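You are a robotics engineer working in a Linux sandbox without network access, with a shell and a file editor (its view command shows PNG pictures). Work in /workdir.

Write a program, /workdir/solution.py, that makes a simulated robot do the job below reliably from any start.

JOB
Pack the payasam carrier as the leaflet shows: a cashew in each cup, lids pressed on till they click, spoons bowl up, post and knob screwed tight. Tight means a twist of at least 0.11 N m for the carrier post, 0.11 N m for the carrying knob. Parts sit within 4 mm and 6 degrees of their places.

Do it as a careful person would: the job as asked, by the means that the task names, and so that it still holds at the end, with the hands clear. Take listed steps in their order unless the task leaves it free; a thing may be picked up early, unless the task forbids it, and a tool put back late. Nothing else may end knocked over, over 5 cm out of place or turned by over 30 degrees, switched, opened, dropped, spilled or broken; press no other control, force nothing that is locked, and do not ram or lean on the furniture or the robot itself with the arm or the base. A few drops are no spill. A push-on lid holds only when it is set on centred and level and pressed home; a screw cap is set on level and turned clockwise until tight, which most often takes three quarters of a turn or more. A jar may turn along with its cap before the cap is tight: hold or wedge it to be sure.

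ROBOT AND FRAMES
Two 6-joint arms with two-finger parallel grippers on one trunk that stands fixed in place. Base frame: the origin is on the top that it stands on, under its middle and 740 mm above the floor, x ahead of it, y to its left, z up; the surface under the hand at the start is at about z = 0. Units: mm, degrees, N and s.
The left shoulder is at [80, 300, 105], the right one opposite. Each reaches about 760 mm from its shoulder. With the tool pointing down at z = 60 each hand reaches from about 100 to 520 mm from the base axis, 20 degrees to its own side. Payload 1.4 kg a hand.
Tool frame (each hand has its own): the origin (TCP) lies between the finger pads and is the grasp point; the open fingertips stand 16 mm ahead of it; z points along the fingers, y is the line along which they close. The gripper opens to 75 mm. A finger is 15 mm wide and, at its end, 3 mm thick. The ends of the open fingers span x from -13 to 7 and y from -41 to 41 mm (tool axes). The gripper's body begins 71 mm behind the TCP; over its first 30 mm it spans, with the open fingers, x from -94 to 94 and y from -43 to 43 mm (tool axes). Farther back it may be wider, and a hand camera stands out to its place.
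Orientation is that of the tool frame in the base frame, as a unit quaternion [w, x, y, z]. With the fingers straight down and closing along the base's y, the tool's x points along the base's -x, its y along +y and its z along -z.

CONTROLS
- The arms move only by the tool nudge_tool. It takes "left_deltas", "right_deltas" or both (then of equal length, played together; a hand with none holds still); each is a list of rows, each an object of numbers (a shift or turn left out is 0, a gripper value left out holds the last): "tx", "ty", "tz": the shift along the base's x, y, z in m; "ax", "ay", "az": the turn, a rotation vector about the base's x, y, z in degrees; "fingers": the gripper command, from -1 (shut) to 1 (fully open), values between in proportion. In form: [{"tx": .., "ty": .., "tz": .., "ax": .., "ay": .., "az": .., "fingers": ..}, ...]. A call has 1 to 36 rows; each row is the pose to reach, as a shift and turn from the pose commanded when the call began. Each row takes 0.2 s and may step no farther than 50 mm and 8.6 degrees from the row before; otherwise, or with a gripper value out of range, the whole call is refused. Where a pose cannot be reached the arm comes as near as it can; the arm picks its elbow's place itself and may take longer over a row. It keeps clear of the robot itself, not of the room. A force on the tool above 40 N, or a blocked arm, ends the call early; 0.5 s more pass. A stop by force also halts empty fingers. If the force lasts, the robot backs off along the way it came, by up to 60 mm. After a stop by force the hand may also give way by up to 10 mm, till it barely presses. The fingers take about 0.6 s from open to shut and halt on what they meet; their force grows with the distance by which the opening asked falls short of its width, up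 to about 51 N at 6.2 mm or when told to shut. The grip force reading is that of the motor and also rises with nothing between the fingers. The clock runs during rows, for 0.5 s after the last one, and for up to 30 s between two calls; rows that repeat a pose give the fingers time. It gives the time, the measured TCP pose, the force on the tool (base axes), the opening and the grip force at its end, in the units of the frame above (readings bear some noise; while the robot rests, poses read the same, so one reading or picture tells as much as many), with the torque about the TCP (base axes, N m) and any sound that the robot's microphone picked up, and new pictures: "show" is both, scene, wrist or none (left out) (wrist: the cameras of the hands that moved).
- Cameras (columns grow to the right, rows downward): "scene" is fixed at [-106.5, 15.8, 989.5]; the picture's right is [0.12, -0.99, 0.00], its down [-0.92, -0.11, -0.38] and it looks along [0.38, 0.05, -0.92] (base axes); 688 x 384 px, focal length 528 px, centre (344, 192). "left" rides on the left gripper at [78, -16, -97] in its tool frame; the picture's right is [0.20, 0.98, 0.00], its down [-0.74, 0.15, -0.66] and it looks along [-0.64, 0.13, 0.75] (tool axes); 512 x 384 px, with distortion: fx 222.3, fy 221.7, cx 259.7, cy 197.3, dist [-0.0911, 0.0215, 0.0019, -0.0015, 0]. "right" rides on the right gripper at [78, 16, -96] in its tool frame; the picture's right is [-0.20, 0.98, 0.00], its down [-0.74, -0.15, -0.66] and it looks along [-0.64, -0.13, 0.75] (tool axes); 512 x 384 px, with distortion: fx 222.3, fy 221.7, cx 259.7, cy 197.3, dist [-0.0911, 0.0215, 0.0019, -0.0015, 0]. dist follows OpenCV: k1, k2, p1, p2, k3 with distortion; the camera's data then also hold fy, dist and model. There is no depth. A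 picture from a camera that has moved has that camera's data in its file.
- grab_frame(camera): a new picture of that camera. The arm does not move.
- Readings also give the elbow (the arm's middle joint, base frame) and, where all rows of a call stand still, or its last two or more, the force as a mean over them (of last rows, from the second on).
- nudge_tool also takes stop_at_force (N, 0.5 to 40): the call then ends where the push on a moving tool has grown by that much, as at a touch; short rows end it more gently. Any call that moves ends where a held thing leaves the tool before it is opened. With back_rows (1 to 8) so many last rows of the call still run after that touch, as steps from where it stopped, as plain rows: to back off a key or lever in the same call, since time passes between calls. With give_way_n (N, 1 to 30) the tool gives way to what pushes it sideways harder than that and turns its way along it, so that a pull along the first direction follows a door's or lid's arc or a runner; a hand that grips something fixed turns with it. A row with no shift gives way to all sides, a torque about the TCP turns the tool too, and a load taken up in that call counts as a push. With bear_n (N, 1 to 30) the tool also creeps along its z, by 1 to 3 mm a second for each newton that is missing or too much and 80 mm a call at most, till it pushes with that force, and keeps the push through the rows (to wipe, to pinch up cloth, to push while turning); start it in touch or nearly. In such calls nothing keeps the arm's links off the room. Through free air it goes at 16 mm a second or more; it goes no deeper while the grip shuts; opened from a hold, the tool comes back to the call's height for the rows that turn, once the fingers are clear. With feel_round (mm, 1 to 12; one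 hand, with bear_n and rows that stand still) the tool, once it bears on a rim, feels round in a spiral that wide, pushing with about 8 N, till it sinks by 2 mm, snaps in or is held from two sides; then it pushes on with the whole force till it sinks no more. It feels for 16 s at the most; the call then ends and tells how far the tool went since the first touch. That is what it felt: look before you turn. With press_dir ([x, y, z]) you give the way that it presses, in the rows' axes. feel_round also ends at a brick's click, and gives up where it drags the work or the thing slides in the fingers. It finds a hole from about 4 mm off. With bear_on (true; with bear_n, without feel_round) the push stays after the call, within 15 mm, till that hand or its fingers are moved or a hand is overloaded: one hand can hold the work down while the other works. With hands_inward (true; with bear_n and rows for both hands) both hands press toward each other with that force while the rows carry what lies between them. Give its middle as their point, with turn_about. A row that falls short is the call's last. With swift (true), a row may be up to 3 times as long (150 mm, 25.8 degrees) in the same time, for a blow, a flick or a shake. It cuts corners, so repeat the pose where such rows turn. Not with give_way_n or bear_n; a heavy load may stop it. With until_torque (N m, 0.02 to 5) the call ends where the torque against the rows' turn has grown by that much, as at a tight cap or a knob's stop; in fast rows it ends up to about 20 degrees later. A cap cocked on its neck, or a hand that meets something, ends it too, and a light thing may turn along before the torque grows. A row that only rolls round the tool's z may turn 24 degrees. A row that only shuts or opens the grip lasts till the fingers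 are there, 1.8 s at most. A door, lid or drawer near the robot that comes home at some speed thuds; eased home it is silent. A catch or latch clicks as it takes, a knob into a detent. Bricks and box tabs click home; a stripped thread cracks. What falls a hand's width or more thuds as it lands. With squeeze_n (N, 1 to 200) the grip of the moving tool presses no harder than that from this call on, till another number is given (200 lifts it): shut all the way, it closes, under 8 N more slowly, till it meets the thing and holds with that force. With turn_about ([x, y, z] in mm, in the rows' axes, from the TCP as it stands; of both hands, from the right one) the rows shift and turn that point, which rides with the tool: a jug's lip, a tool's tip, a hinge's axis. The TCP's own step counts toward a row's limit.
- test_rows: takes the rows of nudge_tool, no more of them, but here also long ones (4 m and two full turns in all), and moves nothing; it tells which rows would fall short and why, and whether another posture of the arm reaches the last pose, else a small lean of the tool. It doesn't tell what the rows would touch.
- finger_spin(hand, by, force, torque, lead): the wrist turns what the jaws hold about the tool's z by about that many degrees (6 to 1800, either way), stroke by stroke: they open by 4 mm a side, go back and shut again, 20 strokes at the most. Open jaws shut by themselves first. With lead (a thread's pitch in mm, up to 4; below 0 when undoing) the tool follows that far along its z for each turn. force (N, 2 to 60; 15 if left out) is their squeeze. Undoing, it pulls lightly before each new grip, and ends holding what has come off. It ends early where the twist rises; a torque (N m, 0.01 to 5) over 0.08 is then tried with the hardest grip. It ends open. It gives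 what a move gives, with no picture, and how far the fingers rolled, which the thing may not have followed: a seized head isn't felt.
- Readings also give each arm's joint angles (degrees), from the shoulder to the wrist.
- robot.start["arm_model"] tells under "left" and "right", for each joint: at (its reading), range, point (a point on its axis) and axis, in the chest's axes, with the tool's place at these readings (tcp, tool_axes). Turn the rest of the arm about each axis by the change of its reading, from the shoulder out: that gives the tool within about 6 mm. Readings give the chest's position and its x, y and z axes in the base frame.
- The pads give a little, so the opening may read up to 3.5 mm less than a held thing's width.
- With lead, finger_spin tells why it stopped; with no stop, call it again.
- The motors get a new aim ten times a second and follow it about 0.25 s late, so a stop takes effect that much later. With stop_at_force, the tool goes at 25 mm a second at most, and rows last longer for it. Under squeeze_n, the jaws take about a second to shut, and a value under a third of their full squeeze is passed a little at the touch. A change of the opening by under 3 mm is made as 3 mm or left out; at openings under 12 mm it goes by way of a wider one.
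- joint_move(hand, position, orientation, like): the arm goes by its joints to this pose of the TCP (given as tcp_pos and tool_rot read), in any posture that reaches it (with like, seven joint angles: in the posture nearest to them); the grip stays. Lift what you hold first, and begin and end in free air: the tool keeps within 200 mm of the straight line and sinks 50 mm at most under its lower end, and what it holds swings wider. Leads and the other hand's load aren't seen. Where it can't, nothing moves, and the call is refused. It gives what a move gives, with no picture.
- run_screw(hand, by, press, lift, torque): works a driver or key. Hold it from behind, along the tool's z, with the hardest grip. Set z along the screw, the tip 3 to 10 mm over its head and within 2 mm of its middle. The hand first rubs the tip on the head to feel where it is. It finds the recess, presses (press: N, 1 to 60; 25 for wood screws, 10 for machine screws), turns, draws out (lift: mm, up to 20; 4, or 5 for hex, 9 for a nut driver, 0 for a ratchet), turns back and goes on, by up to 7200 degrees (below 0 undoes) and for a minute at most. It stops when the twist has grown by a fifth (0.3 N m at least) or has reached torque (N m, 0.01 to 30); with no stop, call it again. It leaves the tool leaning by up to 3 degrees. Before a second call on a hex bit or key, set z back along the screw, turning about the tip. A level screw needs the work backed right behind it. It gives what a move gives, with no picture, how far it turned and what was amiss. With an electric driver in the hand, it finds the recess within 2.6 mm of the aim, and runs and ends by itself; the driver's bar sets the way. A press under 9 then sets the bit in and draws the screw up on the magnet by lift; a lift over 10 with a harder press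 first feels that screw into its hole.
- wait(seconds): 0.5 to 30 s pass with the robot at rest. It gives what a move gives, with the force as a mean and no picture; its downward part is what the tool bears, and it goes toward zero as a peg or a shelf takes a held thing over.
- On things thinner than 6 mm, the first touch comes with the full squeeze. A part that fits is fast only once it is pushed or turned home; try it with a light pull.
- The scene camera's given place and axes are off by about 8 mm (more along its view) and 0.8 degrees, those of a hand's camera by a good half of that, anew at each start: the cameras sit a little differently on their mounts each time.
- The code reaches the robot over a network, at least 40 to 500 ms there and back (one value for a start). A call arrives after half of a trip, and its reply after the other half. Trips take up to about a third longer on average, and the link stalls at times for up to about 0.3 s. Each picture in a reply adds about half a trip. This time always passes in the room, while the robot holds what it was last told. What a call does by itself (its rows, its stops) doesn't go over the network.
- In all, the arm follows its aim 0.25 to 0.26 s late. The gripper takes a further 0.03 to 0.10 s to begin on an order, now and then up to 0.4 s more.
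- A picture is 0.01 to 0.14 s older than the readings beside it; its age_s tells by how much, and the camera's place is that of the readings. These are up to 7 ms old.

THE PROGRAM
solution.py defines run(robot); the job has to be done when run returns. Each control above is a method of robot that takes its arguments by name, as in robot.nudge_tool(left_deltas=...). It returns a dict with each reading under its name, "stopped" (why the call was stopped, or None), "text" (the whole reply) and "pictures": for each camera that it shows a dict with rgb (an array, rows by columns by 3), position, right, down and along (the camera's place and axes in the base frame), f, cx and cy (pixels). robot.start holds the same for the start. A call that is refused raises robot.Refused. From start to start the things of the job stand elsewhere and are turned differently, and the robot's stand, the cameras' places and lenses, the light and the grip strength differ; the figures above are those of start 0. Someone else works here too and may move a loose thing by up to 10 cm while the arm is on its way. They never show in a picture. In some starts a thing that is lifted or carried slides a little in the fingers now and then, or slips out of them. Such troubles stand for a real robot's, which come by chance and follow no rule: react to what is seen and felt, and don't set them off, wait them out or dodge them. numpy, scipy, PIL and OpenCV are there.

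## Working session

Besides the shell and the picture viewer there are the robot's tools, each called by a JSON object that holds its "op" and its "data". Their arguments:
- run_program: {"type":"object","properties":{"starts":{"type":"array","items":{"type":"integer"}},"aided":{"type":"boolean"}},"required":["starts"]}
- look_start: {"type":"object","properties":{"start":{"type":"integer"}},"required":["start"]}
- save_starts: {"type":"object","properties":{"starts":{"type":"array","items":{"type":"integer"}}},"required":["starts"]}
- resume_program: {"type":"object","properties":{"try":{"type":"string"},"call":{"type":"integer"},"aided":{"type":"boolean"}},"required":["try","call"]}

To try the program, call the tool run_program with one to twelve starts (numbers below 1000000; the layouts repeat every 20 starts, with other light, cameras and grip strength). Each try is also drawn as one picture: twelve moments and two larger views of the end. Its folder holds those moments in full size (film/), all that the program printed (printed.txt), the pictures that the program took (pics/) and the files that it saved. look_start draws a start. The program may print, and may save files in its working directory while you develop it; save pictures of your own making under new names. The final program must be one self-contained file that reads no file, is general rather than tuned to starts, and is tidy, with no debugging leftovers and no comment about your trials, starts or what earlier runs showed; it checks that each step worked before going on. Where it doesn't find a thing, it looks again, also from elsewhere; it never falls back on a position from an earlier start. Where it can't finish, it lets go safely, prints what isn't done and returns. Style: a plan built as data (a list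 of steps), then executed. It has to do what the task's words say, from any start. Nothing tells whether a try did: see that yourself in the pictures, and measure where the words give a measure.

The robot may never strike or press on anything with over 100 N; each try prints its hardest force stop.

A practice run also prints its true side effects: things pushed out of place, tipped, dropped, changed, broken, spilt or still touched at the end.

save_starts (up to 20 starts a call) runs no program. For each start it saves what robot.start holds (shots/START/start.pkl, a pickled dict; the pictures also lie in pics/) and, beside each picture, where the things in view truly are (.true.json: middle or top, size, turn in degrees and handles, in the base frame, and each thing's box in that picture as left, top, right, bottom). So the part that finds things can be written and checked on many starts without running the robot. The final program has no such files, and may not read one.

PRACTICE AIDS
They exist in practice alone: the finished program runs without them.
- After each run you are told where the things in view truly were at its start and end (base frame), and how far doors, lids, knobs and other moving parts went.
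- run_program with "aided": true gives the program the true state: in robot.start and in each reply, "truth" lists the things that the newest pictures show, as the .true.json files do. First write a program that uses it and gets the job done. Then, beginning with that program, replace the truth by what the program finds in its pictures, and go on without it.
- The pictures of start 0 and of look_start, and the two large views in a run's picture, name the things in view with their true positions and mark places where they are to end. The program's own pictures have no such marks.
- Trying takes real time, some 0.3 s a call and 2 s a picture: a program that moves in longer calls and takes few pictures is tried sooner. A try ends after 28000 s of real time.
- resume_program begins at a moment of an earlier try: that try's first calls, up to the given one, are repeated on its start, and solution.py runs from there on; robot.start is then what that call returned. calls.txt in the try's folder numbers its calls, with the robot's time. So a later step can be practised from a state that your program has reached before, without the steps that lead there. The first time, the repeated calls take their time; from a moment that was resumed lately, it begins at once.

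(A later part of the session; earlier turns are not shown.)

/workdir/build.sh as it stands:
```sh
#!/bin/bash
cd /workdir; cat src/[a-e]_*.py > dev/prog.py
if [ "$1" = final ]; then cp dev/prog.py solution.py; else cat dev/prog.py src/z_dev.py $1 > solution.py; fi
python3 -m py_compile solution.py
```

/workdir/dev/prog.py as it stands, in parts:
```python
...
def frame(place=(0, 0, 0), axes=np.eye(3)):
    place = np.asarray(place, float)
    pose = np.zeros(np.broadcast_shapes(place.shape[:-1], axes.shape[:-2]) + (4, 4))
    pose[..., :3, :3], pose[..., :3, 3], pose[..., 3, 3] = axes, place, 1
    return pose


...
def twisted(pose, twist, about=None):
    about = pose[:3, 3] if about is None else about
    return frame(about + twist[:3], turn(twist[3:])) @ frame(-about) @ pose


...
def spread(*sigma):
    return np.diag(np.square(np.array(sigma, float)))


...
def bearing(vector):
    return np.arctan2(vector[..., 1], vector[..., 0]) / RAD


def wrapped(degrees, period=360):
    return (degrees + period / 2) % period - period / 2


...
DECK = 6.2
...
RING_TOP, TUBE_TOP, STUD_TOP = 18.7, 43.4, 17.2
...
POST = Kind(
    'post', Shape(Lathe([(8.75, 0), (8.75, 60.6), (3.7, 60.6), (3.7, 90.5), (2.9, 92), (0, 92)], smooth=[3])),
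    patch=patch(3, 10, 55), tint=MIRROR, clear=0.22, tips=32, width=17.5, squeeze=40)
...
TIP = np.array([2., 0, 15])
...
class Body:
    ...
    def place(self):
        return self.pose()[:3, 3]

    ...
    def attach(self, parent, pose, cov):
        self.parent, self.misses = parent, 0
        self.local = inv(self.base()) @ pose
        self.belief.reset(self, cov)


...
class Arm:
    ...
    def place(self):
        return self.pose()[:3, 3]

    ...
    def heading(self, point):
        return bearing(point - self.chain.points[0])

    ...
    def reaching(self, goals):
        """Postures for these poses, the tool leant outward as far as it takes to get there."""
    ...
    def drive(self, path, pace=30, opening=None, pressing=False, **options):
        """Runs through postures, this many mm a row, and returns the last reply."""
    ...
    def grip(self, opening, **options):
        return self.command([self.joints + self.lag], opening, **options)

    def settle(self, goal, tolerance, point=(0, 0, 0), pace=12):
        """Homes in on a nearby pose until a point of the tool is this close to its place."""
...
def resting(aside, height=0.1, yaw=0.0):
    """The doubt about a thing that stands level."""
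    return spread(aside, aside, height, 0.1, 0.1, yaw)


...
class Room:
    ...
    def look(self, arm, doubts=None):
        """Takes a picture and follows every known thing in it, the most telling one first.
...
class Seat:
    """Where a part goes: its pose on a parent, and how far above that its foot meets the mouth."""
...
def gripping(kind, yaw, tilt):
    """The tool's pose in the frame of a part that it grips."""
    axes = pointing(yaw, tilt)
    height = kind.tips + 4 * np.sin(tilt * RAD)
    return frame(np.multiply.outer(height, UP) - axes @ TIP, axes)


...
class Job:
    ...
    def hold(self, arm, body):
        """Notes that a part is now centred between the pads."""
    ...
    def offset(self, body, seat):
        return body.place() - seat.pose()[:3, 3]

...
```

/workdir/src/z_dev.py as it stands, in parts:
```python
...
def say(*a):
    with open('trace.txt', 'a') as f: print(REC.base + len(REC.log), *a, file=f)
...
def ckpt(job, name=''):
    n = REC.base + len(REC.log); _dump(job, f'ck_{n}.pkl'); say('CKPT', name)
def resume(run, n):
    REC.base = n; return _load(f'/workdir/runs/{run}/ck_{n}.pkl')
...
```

View /workdir/v/m.png

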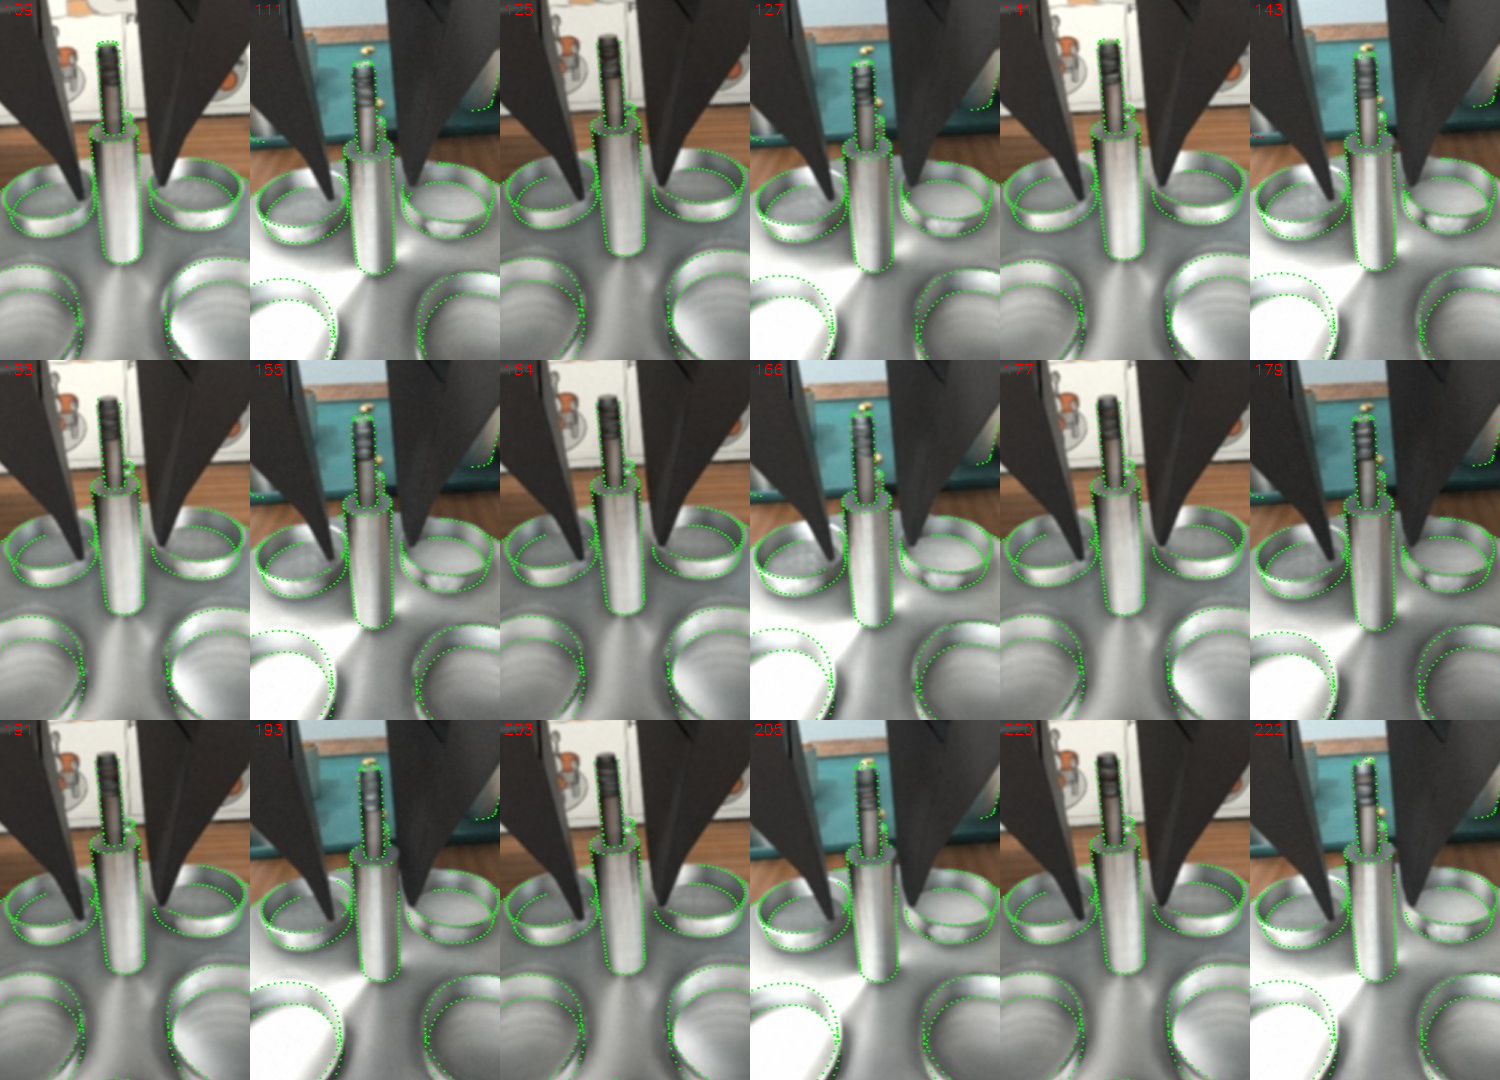

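```bash
cd /workdir; cat > dev/x2.py <<'E'
def experiment(robot):
    job = resume('010_start0', 232); room = job.room; arm = job.arms[1]; post = arm.held
    seat = Seat(room.carrier, frame((0, 0, DECK)), STUD_TOP - DECK)
    head = arm.heading(seat.pose()[:3, 3])
    def yaw(): return wrapped(bearing(arm.pose()[:3, 1]) - 90 - head)
    def rep(t): say(t, 'yaw %.0f' % yaw(), job.offset(post, seat).round(1), 'F', arm.force, 'T', arm.torque, 'w', arm.width, 'lag', arm.lag.round(1), 'cy %.1f' % bearing(room.carrier.pose()[:3, 0]))
    for k in range(12):
        axis = seat.pose()[:3, 3]; y0 = yaw(); low = job.offset(post, seat)[2] < 1.3
        steps = np.linspace(0, -60 - y0, 9 if low else 2)
        p0 = arm.pose(); tight = False
        for a, b in zip(steps, steps[1:]):
            goals = np.array([twisted(p0, np.array([0, 0, -(16 if low else 5) - 1.25 * abs(t) / 360, 0, 0, t]), axis) for t in np.linspace(a, b, 2 if low else 12)[1:]])
            arm.drive(arm.reaching(goals), 12, pressing=True); rep('turn')
            if arm.torque[2] > 0.45: tight = True; break
        arm.drive(arm.reaching(arm.pose()), 12); rep('relax')
        pose = frame([*axis[:2], post.place()[2]])
        arm.grip(30); arm.held = None; post.attach(room.carrier, pose, spread(.3, .3, 1, 1, 1, 0))
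        room.look(arm, {room.carrier: resting(3, .1, 20)}); rep('open')
        if tight: ckpt(job, 'tight'); break
        tools = frame(post.place()) @ gripping(POST, head + np.linspace(-60, 60, 7), 10 + np.zeros(7))
        arm.drive(arm.reaching(tools), 12); room.look(arm); arm.settle(frame(post.place()) @ gripping(POST, head + 60, 10), 1.6, TIP)
        arm.grip(0, squeeze_n=40); arm.grip(0); job.hold(arm, post); ckpt(job, f'stroke{k}')
E
./build.sh dev/x2.py
```

```text
(no output)
```

{"op": "resume_program", "data": {"try": "010_start0", "call": 232, "aided": true}}

```text
start 0: the program ran to its end; ended at 576 s after 171 calls; force stops 0; side effects: pc post is still touched; picture: runs/011_start0/film.png
truly, at the start (base frame, mm): carrier base middle [315.0, 70.0, 22.0], turned -90.0 degrees; payasam cup middle [228.0, 220.0, 32.0], turned -132.0 degrees; payasam spoon middle [414.0, -90.0, 56.0], turned -90.0 degrees; payasam cup middle [231.0, 319.0, 32.0], turned 126.0 degrees; fried cashew middle [300.0, 354.0, 9.0], turned -56.0 degrees; payasam spoon middle [414.0, -140.0, 56.0], turned -90.0 degrees; payasam cup middle [406.0, 261.0, 32.0], turned -168.0 degrees; fried cashew middle [306.0, 434.0, 9.0], turned 56.0 degrees; payasam spoon middle [414.0, -190.0, 56.0], turned -90.0 degrees; payasam cup middle [364.0, 337.0, 32.0], turned 93.0 degrees; fried cashew middle [313.0, 249.0, 9.0], turned 26.0 degrees; payasam spoon middle [414.0, -240.0, 56.0], turned -90.0 degrees; keeper plate middle [265.0, -283.0, 10.0], turned 90.0 degrees; thick washer middle [368.0, -262.0, 8.0], turned -164.0 degrees; cup lid middle [253.0, -95.0, 10.0], turned 90.0 degrees; cup lid middle [253.0, -180.0, 10.0], turned 90.0 degrees
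truly, at the end (base frame, mm): carrier base middle [312.0, 69.0, 22.0], turned -90.0 degrees; payasam cup middle [228.0, 220.0, 32.0], turned -132.0 degrees; fried cashew middle [232.0, 426.0, 9.0], turned 93.0 degrees; payasam spoon middle [414.0, -90.0, 56.0], turned -90.0 degrees; payasam cup middle [231.0, 319.0, 32.0], turned 126.0 degrees; fried cashew middle [300.0, 354.0, 9.0], turned -56.0 degrees; payasam spoon middle [414.0, -140.0, 56.0], turned -90.0 degrees; payasam cup middle [406.0, 261.0, 32.0], turned -168.0 degrees; fried cashew middle [306.0, 434.0, 9.0], turned 56.0 degrees; payasam spoon middle [414.0, -190.0, 56.0], turned -90.0 degrees; payasam cup middle [364.0, 337.0, 32.0], turned 93.0 degrees; fried cashew middle [313.0, 249.0, 9.0], turned 26.0 degrees; payasam spoon middle [414.0, -240.0, 56.0], turned -90.0 degrees; keeper plate middle [265.0, -283.0, 10.0], turned 90.0 degrees; thick washer middle [368.0, -262.0, 8.0], turned -164.0 degrees; cup lid middle [253.0, -95.0, 10.0], turned 90.0 degrees
real 214 cpu 5
```

```bash
cd /workdir; cat runs/011_start0/trace.txt | sed 's/  */ /g' | cut -c1-190 | grep -v settle
```

```text
233 turn yaw -59 [ 1.3 -0.5 1.1] F [-2.8 -5.2 -1. ] T [-0.47 0.06 0.09] w 16.9 lag [-0.1 1.3 -1. 0.8 0.3 1.1] cy 0.2
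234 relax yaw -59 [ 1.3 -0.4 1.4] F [1.3 0.9 1.5] T [-0.37 0.12 0.05] w 16.9 lag [-0.1 1. -0.9 0.7 0.3 0.8] cy 0.2
236 look r [-0. 0.5 0.4] carrier:0.43/0.8 cup:0.23/0.5
236 open yaw -59 [-0.2 -0.1 2.9] F [0.2 0.6 1.2] T [0.03 0.05 0.05] w 29.9 lag [-0.1 1. -0.9 0.7 0.3 0.8] cy 0.2
238 look r [ 0.7 0.1 -0.1] carrier:0.41/0.7
241 CKPT stroke0
242 turn yaw -59 [-1.6 1.2 1.4] F [-2.1 -0.8 2.7] T [-0.16 -0.04 0.1 ] w 16.9 lag [-0.3 1.3 0.1 0.6 -0.1 1.1] cy 0.2
243 relax yaw -59 [-1.3 1. 1.5] F [1.1 2.1 3. ] T [-0.17 -0.04 0.08] w 16.9 lag [-0.3 1. 0.1 0.6 -0.1 0.8] cy 0.2
245 look r [ 1.6 -1. -0.3] carrier:0.46/0.8
245 open yaw -59 [-0.2 -0.2 2.4] F [1.4 1.1 1.1] T [-0.06 0.03 0.03] w 29.9 lag [-0.4 1. 0.1 0.7 -0.1 0.9] cy 0.2
247 look r [ 0.4 -0.1 -0.5] carrier:0.38/0.7
250 CKPT stroke1
251 turn yaw -59 [-1.2 1.1 1.4] F [-2.9 -2.9 1.3] T [-0.39 -0.01 0.04] w 16.9 lag [-0.3 0.7 -0.6 1. -0.2 0.9] cy 0.2
252 relax yaw -59 [-1. 0.9 1.4] F [-0.4 1.4 0.8] T [-0.32 0.01 0.09] w 16.9 lag [-0.4 0.7 -0.6 0.7 -0.3 0.7] cy 0.2
254 look r [ 1.6 -0.8 0.1] carrier:0.45/0.8
254 open yaw -60 [-0.2 -0.2 2. ] F [1.7 2.2 1.5] T [-0.08 -0.03 0.03] w 29.9 lag [-0.3 0.7 -0.7 0.7 -0.3 0.4] cy 0.2
256 look r [ 0.5 -0.1 -0.9] carrier:0.39/0.7
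263 CKPT stroke2
264 turn yaw -59 [-1.1 0.1 1. ] F [1. 1.1 4. ] T [0.01 0.03 0.09] w 16.9 lag [-0.4 0.4 1.6 -0.8 0.1 0.9] cy 0.2
265 relax yaw -59 [-0.8 -0. 1.1] F [-3.3 -3.7 0.7] T [-0.03 -0.01 0.09] w 16.9 lag [-0.4 0.4 0.9 -0.7 0.1 0.8] cy 0.2
267 look r [ 1. -0.5 0. ] carrier:0.45/0.8
267 open yaw -60 [-0.5 -0.2 1.6] F [0.2 0.2 0.2] T [ 0.02 -0.01 -0.01] w 29.9 lag [-0.5 0.5 0.9 -0.7 0.1 0.9] cy 0.2
269 look r [ 1. -0.1 -0.9] carrier:0.41/0.7
272 CKPT stroke3
273 turn yaw -59 [-1.3 0.5 0.3] F [0.6 0.3 4.4] T [-0.04 -0.11 0.12] w 16.9 lag [-0.3 0.5 1.3 -0.4 -0.2 0.7] cy 0.2
274 relax yaw -59 [-1. 0.4 0.3] F [-0.4 -1. 3.2] T [-0.03 -0.11 0.11] w 16.9 lag [-0.3 0.5 0.9 -0.4 -0.3 0.6] cy 0.2
276 look r [ 1.4 -0.8 0.3] carrier:0.45/0.7
276 open yaw -60 [-0.1 -0.3 1.6] F [-0.2 -0.5 1.2] T [-0.01 0.03 0.07] w 29.9 lag [-0.3 0.5 0.4 -0.2 -0.3 0.6] cy 0.2
278 look r [ 1. 0.3 -0.7] carrier:0.40/0.7
282 CKPT stroke4
283 turn yaw 45 [-0.7 0.1 0.4] F [ 6.3 8.3 10.1] T [-0.35 0.56 0.11] w 16.9 lag [-0. 1.4 2.3 -2.5 0.4 0.8] cy 0.2
284 turn yaw 30 [-0.5 0.3 0.5] F [ 4.3 7. 10.1] T [-0.28 0.46 0.09] w 17.3 lag [-0.2 2. 1.4 -1.7 0.4 0.4] cy 0.2
285 turn yaw 16 [-1.7 1.2 0.6] F [4.2 4.1 8.6] T [-0.14 0.41 0.12] w 17.3 lag [-0.4 2.1 1.3 -1.6 0.5 0.7] cy 0.2
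286 turn yaw 1 [-0.8 0.5 0.2] F [-1.6 -1.7 5.5] T [-0.06 0.15 0.13] w 16.9 lag [-0.3 2.1 1.1 -1.5 0.6 1.2] cy 0.2
287 turn yaw -13 [-0.8 0.8 0.1] F [-1. -0.2 7.5] T [-0.05 0.03 0.25] w 16.9 lag [-0.3 2.2 1. -1.3 0.6 1.7] cy 0.2
288 turn yaw -28 [-0.6 1.2 -0.2] F [-3.2 -4.8 4.7] T [ 0.03 -0.03 0.27] w 16.9 lag [-0.4 2.2 1. -1.5 0.5 1.9] cy 0.2
289 turn yaw -43 [ 0.5 1. -0.7] F [-4.1 -5.2 3.7] T [-0.07 -0.18 0.38] w 16.9 lag [-0.6 2.2 0.9 -0.3 -0.1 2.3] cy 0.2
290 turn yaw -57 [ 0.7 0.6 -1.2] F [-3.2 -3.8 3.8] T [-0.12 -0.03 0.41] w 16.9 lag [-0.6 2.1 1. -0.3 -0.3 2.8] cy 0.2
291 relax yaw -57 [ 1.1 0.5 -0.6] F [0. 2.3 4.7] T [-0.21 -0.12 0.11] w 16.9 lag [-0.5 1. 0.9 -0.2 -0.3 0.8] cy 0.2
293 look r [ 1. -0.6 0.2] carrier:0.48/0.8
293 open yaw -57 [-0.1 -0.3 0.4] F [1.4 2.2 0.8] T [ 0. 0.03 -0.01] w 29.9 lag [-0.5 1. 0.9 -0.2 -0.3 0.9] cy 0.2
295 look r [ 1.6 -0.1 -0.5] carrier:0.40/0.7
300 CKPT stroke5
301 turn yaw 47 [ 0.3 0.9 -0.4] F [3.7 5.4 9.3] T [-0.37 0.49 0.32] w 17.3 lag [-0.3 1.8 1.6 -2. 0.1 2. ] cy 0.2
302 turn yaw 32 [ 0.2 3. -0.8] F [1.7 1.2 7.4] T [-0.27 0.4 0.43] w 17.3 lag [-0.3 2. 1.3 -1.3 0.8 2.4] cy 0.2
303 turn yaw 17 [ 0.4 2.7 -1. ] F [-3.9 -5.1 4.8] T [-0.11 0.37 0.32] w 16.9 lag [-0.3 2.1 1.1 -1.1 0.9 1.6] cy 0.2
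304 turn yaw 2 [ 1. 3.2 -1. ] F [0.2 1.9 7.3] T [-0.05 0.27 0.31] w 16.9 lag [-0.3 2.2 0.9 -0.7 0.9 2.1] cy 0.2
305 turn yaw -12 [ 2.6 3.4 -1.4] F [-2.7 -3.3 4.2] T [0.11 0.11 0.37] w 16.9 lag [-0.4 2.2 0.8 -0.7 0.6 2.6] cy 0.2
306 turn yaw -28 [ 3.7 3.4 -1.4] F [1. 2. 7.1] T [ 0.05 -0.01 0.28] w 16.9 lag [-0.4 2.2 0.8 0.4 0.2 2. ] cy 0.2
307 turn yaw -43 [ 4.7 2.2 -1.7] F [2.3 1.4 7.5] T [-0.19 -0.08 0.23] w 16.9 lag [-0.4 2.2 0.9 0.4 -0.5 1.9] cy 0.2
308 turn yaw -58 [ 4.7 0.9 -2.3] F [0.8 1.3 7.4] T [-0.04 -0.06 0.41] w 16.9 lag [-0.4 2.1 1. 0.3 -0.5 2.6] cy 0.2
309 relax yaw -58 [ 4.7 0.8 -2. ] F [1.8 4. 3.8] T [-0.23 -0.12 0.1 ] w 16.9 lag [-0.3 1. 0.9 0.3 -0.4 0.8] cy 0.2
311 look r [ 1.4 -0.7 0.2] carrier:0.47/0.7
311 open yaw -58 [-0. -0.2 0.3] F [0.7 1.4 0.4] T [-0.02 0.05 -0.02] w 29.9 lag [-0.4 1. 1. 0.3 -0.6 0.9] cy 0.2
313 look r [ 1.2 0.1 -0.6] carrier:0.37/0.7
317 CKPT stroke6
318 turn yaw 47 [ 0.3 1.5 -0. ] F [-0.2 -1.1 6.5] T [-0.43 0.49 0.31] w 17.3 lag [-0.2 2.1 1.1 -1.3 0.2 1.7] cy 0.2
319 turn yaw 32 [ 0.5 2.7 -0.2] F [-1.7 -5.7 3.4] T [-0.29 0.45 0.42] w 17.3 lag [-0.5 2.2 1.1 -1.1 0.5 2.4] cy 0.2
320 turn yaw 17 [ 0. 1.6 -0.3] F [-2.6 -5. 3.7] T [-0.07 0.35 0.32] w 16.9 lag [-0.3 2.2 1.1 -1.3 0.6 1.9] cy 0.2
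321 turn yaw 2 [ 1.4 3.2 -0.5] F [-0.4 -1.7 5.2] T [-0.04 0.39 0.34] w 16.9 lag [-0.4 2.1 1.3 -0.9 0.3 1.9] cy 0.2
322 turn yaw -13 [ 2.3 3.1 -0.7] F [-1.4 -4.2 3. ] T [0.05 0.25 0.35] w 16.9 lag [-0.5 1.7 1.8 -1.3 0.2 2.4] cy 0.2
323 turn yaw -28 [ 4.7 3.4 -0.8] F [1.5 3.5 7.3] T [0.06 0.12 0.32] w 16.9 lag [-0.3 1.5 2.1 -1.6 -0.1 2.1] cy 0.2
324 turn yaw -43 [ 4.8 1.7 -1.1] F [0.3 0.4 6.5] T [ 0.09 -0.01 0.37] w 16.9 lag [-0.3 1.1 2.8 -1.3 -0.3 2.3] cy 0.2
325 turn yaw -58 [ 3.6 0.2 -1.5] F [5. 6. 9.3] T [-0.03 0.18 0.27] w 16.9 lag [-0.3 0.8 3.2 -1.9 -0.3 2.3] cy 0.2
326 relax yaw -58 [ 3.6 0. -1.2] F [1.4 1.7 2.8] T [ 0.24 -0.05 0.1 ] w 16.9 lag [-0.3 0.5 0.9 -0.7 -0.3 0.7] cy 0.2
328 look r [ 1.1 -0.7 0.4] carrier:0.47/0.8
328 open yaw -58 [-0.1 -0. -0. ] F [ 0. -0.3 0.5] T [-0.01 0.02 0.04] w 29.9 lag [-0.4 0.5 0.9 -0.7 -0.4 0.8] cy 0.2
330 look r [ 0.3 -0. -0.6] carrier:0.39/0.7
334 CKPT stroke7
335 turn yaw 46 [ 0.1 0.9 -1. ] F [1.5 2.9 7.4] T [-0.32 0.44 0.29] w 17.3 lag [-0.4 1.4 2.2 -2.4 0.1 1.6] cy 0.2
336 turn yaw 32 [ 0.5 2.6 -1. ] F [0.7 1.3 6.8] T [-0.25 0.41 0.36] w 17.3 lag [-0.5 1.7 1.9 -1.8 0.3 2.4] cy 0.2
337 turn yaw 16 [ 0.5 2.3 -1.2] F [0.2 0.6 6.3] T [-0.08 0.3 0.3 ] w 16.9 lag [-0.3 1.7 1.9 -1.8 0.5 1.8] cy 0.2
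338 turn yaw 2 [ 0.5 2.9 -1.4] F [-1.6 -4.2 3.7] T [-0.09 0.45 0.34] w 17.3 lag [-0.6 1.7 1.8 -1.6 0.2 1.7] cy 0.2
339 turn yaw -13 [ 2.2 2.5 -1.7] F [-2.8 -5.5 4.2] T [0.12 0.28 0.41] w 16.9 lag [-0.5 1.7 1.7 -1.3 0.1 2.5] cy 0.2
340 turn yaw -29 [ 4.6 3. -1.9] F [ -6.7 -10. 2.3] T [0.16 0.09 0.3 ] w 16.9 lag [-0.4 1.4 2.3 -1.8 -0.4 1.8] cy 0.2
341 turn yaw -43 [ 4.5 1.3 -2.4] F [ 0.3 -1.3 5.3] T [0.15 0.09 0.32] w 16.9 lag [-0.4 1.1 2.6 -1.3 -0.5 2.2] cy 0.2
342 turn yaw -58 [ 3.5 0. -2.6] F [-0.4 -2.1 5.2] T [0.06 0.04 0.39] w 16.9 lag [-0.4 0.9 2.9 -1.7 -0.5 2.4] cy 0.2
343 relax yaw -58 [ 3.6 -0.2 -2.4] F [-5.9 -9. -0.9] T [ 0.29 -0.18 0.11] w 16.9 lag [-0.4 0.7 0.9 -0.7 -0.5 0.8] cy 0.2
345 look r [ 1.7 -0.6 0.3] carrier:0.46/0.8
345 open yaw -58 [ 0.1 -0.1 -0.3] F [-0.4 -0.3 0.4] T [0. 0.02 0. ] w 29.9 lag [-0.5 0.8 0.9 -0.7 -0.5 0.9] cy 0.2
347 look r [ 0.2 0.2 -0.8] carrier:0.41/0.7
351 CKPT stroke8
352 turn yaw 47 [ 0.1 0.8 -0.7] F [1.6 3.1 8.1] T [-0.36 0.45 0.32] w 17.3 lag [-0.3 1.8 1.6 -2. 0.2 1.9] cy 0.2
353 turn yaw 32 [ 0.6 2.4 -0.6] F [4.1 5.8 9.6] T [-0.23 0.38 0.43] w 17.3 lag [-0.4 2. 1.3 -1.3 0.4 2.1] cy 0.2
354 turn yaw 16 [ 0.6 2.4 -1.1] F [-1. -2.3 5.5] T [-0.03 0.49 0.29] w 16.9 lag [-0.4 2.4 0.6 -0.6 0.5 1.6] cy 0.2
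355 turn yaw 2 [ 0.7 2.5 -1.4] F [-0.3 -2.1 7. ] T [-0.06 0.33 0.32] w 16.9 lag [-0.4 2.4 0.6 -0.5 0.5 1.8] cy 0.2
356 turn yaw -13 [ 2.1 2.7 -1.6] F [0. 0.4 6.8] T [0.14 0.22 0.43] w 16.9 lag [-0.5 2.4 0.6 0.4 0.2 2.4] cy 0.2
357 turn yaw -29 [ 2.3 2. -1.8] F [-0.7 0. 4.6] T [ 0.03 -0.03 0.31] w 16.9 lag [-0.4 2.3 0.7 0.2 -0. 1.7] cy 0.2
358 turn yaw -43 [ 2.1 1. -3. ] F [-3.8 -7.5 1.3] T [ 0.02 -0.04 0.37] w 16.9 lag [-0.5 2. 1. -0.2 -0.3 2.1] cy 0.2
359 turn yaw -58 [ 1.4 0. -3.2] F [-5. -7.1 3.1] T [-0.14 0. 0.45] w 16.9 lag [-0.4 1.6 1.5 -0.7 -0.2 2.3] cy 0.2
360 relax yaw -58 [ 1.6 -0. -2.7] F [-3.6 -3.3 0.6] T [-0.09 -0.03 0.22] w 16.9 lag [-0.4 1. 0.9 -0.7 -0.2 0.8] cy 0.2
362 look r [ 1. -0.2 0.4] carrier:0.47/0.8
362 open yaw -58 [-0.1 -0.2 0. ] F [ 0.9 1.1 -0.1] T [-0.03 0.02 -0.02] w 29.9 lag [-0.5 1. 0.9 -0.7 -0.2 0.9] cy 0.2
364 look r [ 0.6 0.5 -0.4] carrier:0.37/0.7
368 CKPT stroke9
369 turn yaw 46 [ 0.5 0.7 -0.5] F [1.2 0.6 7. ] T [-0.37 0.47 0.27] w 17.3 lag [-0.3 1.9 1.4 -1.7 -0. 1.5] cy 0.2
370 turn yaw 32 [ 0.3 3.7 -0.3] F [-0.7 -1.4 7. ] T [-0.25 0.49 0.35] w 17.3 lag [-0.6 2.1 1.3 -1.1 0.1 2. ] cy 0.2
371 turn yaw 16 [ 0.1 2.9 -0.4] F [-2.5 -6.1 4.1] T [-0.08 0.39 0.35] w 16.9 lag [-0.5 2.2 1.2 -1.1 0.4 1.6] cy 0.2
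372 turn yaw 2 [ 0.6 2.6 -0.9] F [-4. -8.3 3.6] T [0.08 0.27 0.32] w 16.9 lag [-0.4 2.1 1.2 -1.1 0.4 1.8] cy 0.2
373 turn yaw -13 [ 2.2 2.9 -1.4] F [-3.6 -5.5 3.9] T [0.11 0.18 0.39] w 16.9 lag [-0.5 1.7 1.8 -1.2 -0.1 2.2] cy 0.2
374 turn yaw -29 [ 4.6 3.1 -1.6] F [-0.9 0.6 7.4] T [ 0.01 -0.03 0.25] w 16.9 lag [-0.4 1.4 2.3 -1.8 -0.4 1.7] cy 0.2
375 turn yaw -44 [ 3.2 1.5 -1.9] F [-0.2 -0.6 5.8] T [0.18 0.12 0.35] w 16.9 lag [-0.4 1.2 2.6 -1.5 -0.4 1.7] cy 0.2
376 turn yaw -58 [ 3.1 -0. -2.4] F [4. 4.4 8.5] T [0.07 0.04 0.37] w 16.9 lag [-0.4 1.1 2.6 -1.6 -0.5 2.4] cy 0.2
377 relax yaw -58 [ 3.5 -0.4 -2.5] F [ -7.4 -10.3 0. ] T [ 0.26 -0.21 0.09] w 16.9 lag [-0.4 0.7 0.9 -0.7 -0.6 0.8] cy 0.2
379 look r [ 1.4 -0.5 0.1] carrier:0.47/0.8
379 open yaw -58 [-0.1 -0.3 0.3] F [-0.2 -0.4 0.4] T [-0.01 0.02 0.01] w 29.9 lag [-0.5 0.7 1.2 -0.9 -0.6 0.9] cy 0.1
381 look r [ 1.1 -0.2 -0.9] carrier:0.38/0.7
386 CKPT stroke10
387 turn yaw 46 [-0.1 1.6 -0.3] F [4.1 5.7 9.8] T [-0.34 0.5 0.3 ] w 17.3 lag [-0.5 1.4 2.4 -2.4 0.2 1.7] cy 0.1
388 turn yaw 32 [ 0.3 4. -0.4] F [ 4.7 6.7 10.2] T [-0.3 0.4 0.39] w 17.3 lag [-0.6 1.6 2. -1.7 0.2 2.1] cy 0.1
389 turn yaw 16 [ 1.1 3.5 -0.3] F [3.3 4.3 8.4] T [-0.1 0.38 0.27] w 16.9 lag [-0.5 1.8 1.7 -1.4 0.3 1.6] cy 0.1
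390 turn yaw 2 [ 1.3 2.9 -0.5] F [4.4 4.3 8.6] T [-0.05 0.41 0.34] w 16.9 lag [-0.4 1.9 1.5 -1.3 0.5 2.1] cy 0.1
391 turn yaw -13 [ 2.8 3.3 -1. ] F [-0.2 -0.6 6.1] T [0.01 0.16 0.39] w 16.9 lag [-0.5 1.7 1.8 -1.1 0. 2.4] cy 0.1
392 turn yaw -29 [ 5.2 3.2 -1.1] F [-1.2 -0.5 5.8] T [0.07 0.06 0.32] w 16.9 lag [-0.3 1.7 1.9 -0.4 -0.3 1.8] cy 0.1
393 turn yaw -44 [ 4.6 1.7 -1.5] F [0.6 0.3 7. ] T [0.2 0.07 0.36] w 16.9 lag [-0.3 1.4 2.2 -0.9 -0.4 1.9] cy 0.1
394 turn yaw -58 [ 2.9 -0.4 -2. ] F [-2.7 -3.8 2.9] T [0.13 0.06 0.36] w 16.9 lag [-0.4 1.1 2.8 -1.8 -0.5 2.3] cy 0.1
395 relax yaw -58 [ 3.3 -0.6 -1.6] F [-4.4 -4.4 0.7] T [ 0.26 -0.15 0.21] w 16.9 lag [-0.3 0.8 0.9 -0.7 -0.5 0.8] cy 0.1
397 look r [ 1.1 -0.2 0.2] carrier:0.46/0.8
397 open yaw -58 [-0.1 -0.2 0.1] F [ 0.5 0.1 -0.3] T [-0.01 0.01 -0.04] w 29.9 lag [-0.5 0.9 0.9 -0.7 -0.5 0.9] cy 0.1
399 look r [ 1.4 0.1 -0.9] carrier:0.41/0.7
403 CKPT stroke11
```

```bash
cd /workdir; cat > dev/x2.py <<'E'
def experiment(robot):
    job = resume('011_start0', 250); room = job.room; arm = job.arms[1]; post = arm.held
    seat = Seat(room.carrier, frame((0, 0, DECK)), STUD_TOP - DECK)
    head = arm.heading(seat.pose()[:3, 3])
    def yaw(): return wrapped(bearing(arm.pose()[:3, 1]) - 90 - head)
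    def rep(t): say(t, 'yaw %.0f' % yaw(), job.offset(post, seat).round(1), 'F', arm.force, 'T', arm.torque, 'lag', arm.lag.round(1), 'c', room.carrier.place()[:2].round(1), '%.1f' % bearing(room.carrier.pose()[:3, 0]))
    for k in range(7):
        axis = seat.pose()[:3, 3]; y0 = yaw(); p0 = arm.pose()
        goals = np.array([twisted(p0, np.array([0, 0, -1.25 * abs(t) / 360, 0, 0, t]), axis) for t in np.linspace(0, -75 - y0, 31)[1:]])
        r = arm.drive(arm.reaching(goals), 12, pressing=True, bear_n=6, press_dir=[0, 0, -1], until_torque=0.17); rep('turn %.1f' % r['time'])
        if k == 0: say(r['text'])
        arm.lag = np.zeros(6)
        pose = frame([*axis[:2], post.place()[2]])
        arm.grip(30); arm.held = None; post.attach(room.carrier, pose, spread(.3, .3, 1, 1, 1, 0))
        room.look(arm, {room.carrier: resting(3, .1, 20)}); rep('open')
        tools = frame(post.place()) @ gripping(POST, head + np.linspace(yaw(), 75, 12), 10 + np.zeros(12))
        arm.drive(arm.reaching(tools), 12); room.look(arm); arm.settle(frame(post.place()) @ gripping(POST, head + 75, 10), 1.6, TIP)
        arm.grip(0, squeeze_n=40); arm.grip(0); job.hold(arm, post); ckpt(job, f'stroke{k}')
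E
./build.sh dev/x2.py
```

```text
(no output)
```

{"op": "resume_program", "data": {"try": "011_start0", "call": 250}}

```text
start 0: the program ran to its end; ended at 468 s after 66 calls; force stops 0; side effects: pc post is still touched; picture: runs/012_start0/film.png
truly, at the start (base frame, mm): carrier base middle [315.0, 70.0, 22.0], turned -90.0 degrees; payasam cup middle [228.0, 220.0, 32.0], turned -132.0 degrees; payasam spoon middle [414.0, -90.0, 56.0], turned -90.0 degrees; payasam cup middle [231.0, 319.0, 32.0], turned 126.0 degrees; fried cashew middle [300.0, 354.0, 9.0], turned -56.0 degrees; payasam spoon middle [414.0, -140.0, 56.0], turned -90.0 degrees; payasam cup middle [406.0, 261.0, 32.0], turned -168.0 degrees; fried cashew middle [306.0, 434.0, 9.0], turned 56.0 degrees; payasam spoon middle [414.0, -190.0, 56.0], turned -90.0 degrees; payasam cup middle [364.0, 337.0, 32.0], turned 93.0 degrees; fried cashew middle [313.0, 249.0, 9.0], turned 26.0 degrees; payasam spoon middle [414.0, -240.0, 56.0], turned -90.0 degrees; keeper plate middle [265.0, -283.0, 10.0], turned 90.0 degrees; thick washer middle [368.0, -262.0, 8.0], turned -164.0 degrees; cup lid middle [253.0, -95.0, 10.0], turned 90.0 degrees; cup lid middle [253.0, -180.0, 10.0], turned 90.0 degrees
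truly, at the end (base frame, mm): carrier base middle [313.0, 70.0, 22.0], turned -90.0 degrees; payasam cup middle [228.0, 220.0, 32.0], turned -132.0 degrees; fried cashew middle [232.0, 426.0, 9.0], turned 93.0 degrees; payasam spoon middle [414.0, -90.0, 56.0], turned -90.0 degrees; payasam cup middle [231.0, 319.0, 32.0], turned 126.0 degrees; fried cashew middle [300.0, 354.0, 9.0], turned -56.0 degrees; payasam spoon middle [414.0, -140.0, 56.0], turned -90.0 degrees; payasam cup middle [406.0, 261.0, 32.0], turned -168.0 degrees; fried cashew middle [306.0, 434.0, 9.0], turned 56.0 degrees; payasam spoon middle [414.0, -190.0, 56.0], turned -90.0 degrees; payasam cup middle [364.0, 337.0, 32.0], turned 93.0 degrees; fried cashew middle [313.0, 249.0, 9.0], turned 26.0 degrees; payasam spoon middle [414.0, -240.0, 56.0], turned -90.0 degrees; keeper plate middle [265.0, -283.0, 10.0], turned 90.0 degrees; thick washer middle [368.0, -262.0, 8.0], turned -164.0 degrees; cup lid middle [253.0, -95.0, 10.0], turned 90.0 degrees
real 106 cpu 3
```

```bash
cd /workdir; cat runs/012_start0/trace.txt | sed 's/  */ /g' | cut -c1-330 | grep -v -e settle -e look -e CKPT
```

```text
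251 turn 357.6 yaw -74 [-0.5 2.1 -0.1] F [-0.3 -0.2 7.7] T [-0.74 0.16 0.09] lag [-0.6 2.1 -5.6 5.4 -0.7 1.5] c [313.9 70.3] 0.2
251 time: 357.6
left_tcp_pos: [209.9, 402.6, 181.2]
left_tool_rot: [0.109, -0.162, 0.981, 0.015]
left_ft_force: [-0.5, -0.2, -0.4]
left_ft_torque: [-0.03, 0.01, 0.01]
left_grip_width: 74.9
left_finger_force: 0.0
left_joint angles: [-34.1, -19.7, 0.0, 106.9, 80.7, 86.4, -15.0]
left_elbow: [3.1, 261.2, 353.9]
right_tcp_pos: [313.2, 74.8, 61.3]
right_tool_rot: [0.122, 0.147, 0.982, 0.009]
right_ft_force: [-0.3, -0.2, 7.7]
right_ft_torque: [-0.74, 0.16, 0.09]
right_grip_width: 17.6
right_finger_force: 38.0
right_joint angles: [55.2, 38.1, 0.0, 67.1, 67.5, 102.1, 71.5]
right_elbow: [164.0, -150.1, 312.9]
right joints allow a turn about the tool's z of: [40.0, -200.0]
chest position: [-0.0, 0.0, 105.0]
chest axes: [[1.0, 0.0, 0.0001], [0.0, 1.0, 0.0], [-0.0001, 0.0, 1.0]]
253 open yaw -74 [-0.5 -0.1 1.6] F [1.4 1.8 1. ] T [ 0.02 -0.01 -0.01] lag [-0.1 0.1 0.1 -0.1 -0.1 -0. ] c [313.7 70.4] 0.2
262 turn 383.0 yaw -74 [-0.9 1.3 -0.6] F [-5.5 -7.7 5.2] T [-0.21 0.03 0.11] lag [-0.5 2. -2.7 2.4 0.3 1. ] c [313.7 70.4] 0.2
264 open yaw -74 [-0.2 -0.2 1.2] F [0.8 0.5 0.3] T [-0.05 0.03 0. ] lag [-0.1 0.2 -0. -0. 0. 0.1] c [313.7 70.5] 0.2
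271 turn 407.5 yaw -74 [-0.7 1.2 -0.7] F [0.2 1.4 7.7] T [-0.52 0.17 0.07] lag [-0.3 2.1 -3. 2.3 -0.1 0.8] c [313.7 70.5] 0.2
273 open yaw -74 [-0.2 -0. 0.8] F [-0.4 0.9 0. ] T [-0.02 0.02 0. ] lag [-0.1 0.1 0.1 -0.1 -0. 0.1] c [313.6 70.5] 0.2
281 ! nudge_tool stopped in row 11 (right hand): the torque grew by the amount asked; the commanded pose is now the measured one stopped in row 11 (right hand): the torque grew by the amount asked; the commanded pose is now the measured one
281 turn 426.8 yaw 25 [-0.6 2.5 1.2] F [1.2 0.1 1.4] T [ 0.06 0.29 -0.15] lag [0. 0. 0. 0. 0. 0.] c [313.6 70.5] 0.2
283 open yaw 25 [-0.2 -0.2 1.2] F [-2.5 -4.3 -1.3] T [ 0.02 0.01 -0.07] lag [ 0. -0. 0. -0.2 -0. -0.1] c [313.6 70.5] 0.2
292 ! nudge_tool stopped in row 5 (right hand): the torque grew by the amount asked; the commanded pose is now the measured one stopped in row 5 (right hand): the torque grew by the amount asked; the commanded pose is now the measured one
292 turn 439.7 yaw 58 [0.7 0.6 0.6] F [0.2 0.9 0.7] T [-0.15 0.31 -0.1 ] lag [0. 0. 0. 0. 0. 0.] c [312.2 70.5] 0.5
294 open yaw 58 [ 0. -0.5 1.3] F [0.7 1.1 1.6] T [-0.02 0.03 -0.07] lag [-0. 0. -0. 0. 0. 0.2] c [312.2 70.5] 0.5
300 ! nudge_tool stopped in row 2 (right hand): the torque grew by the amount asked; the commanded pose is now the measured one stopped in row 2 (right hand): the torque grew by the amount asked; the commanded pose is now the measured one
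300 turn 448.7 yaw 74 [0.1 0.2 1. ] F [-3.5 -4.6 -1.2] T [-0.1 0.07 -0.23] lag [0. 0. 0. 0. 0. 0.] c [312.1 70.5] 0.5
302 open yaw 74 [-0.1 -0.1 0.3] F [-0.5 -0.5 -0.3] T [ 0. 0.01 -0.06] lag [ 0.1 0. 0. -0. 0. 0.4] c [312.1 70.5] 0.5
308 ! nudge_tool stopped in row 4 (right hand): the torque grew by the amount asked; the commanded pose is now the measured one stopped in row 4 (right hand): the torque grew by the amount asked; the commanded pose is now the measured one
308 turn 458.7 yaw 59 [0.1 2.2 0.5] F [-0.5 0.2 -0.3] T [-0.12 0.3 -0.15] lag [0. 0. 0. 0. 0. 0.] c [312.1 70.5] 0.5
310 open yaw 59 [ 0. -0.3 0.9] F [-1. 0.5 0.9] T [-0.02 0.05 -0.03] lag [ 0.1 -0. 0. 0. 0. 0.1] c [312.1 70.5] 0.5
```

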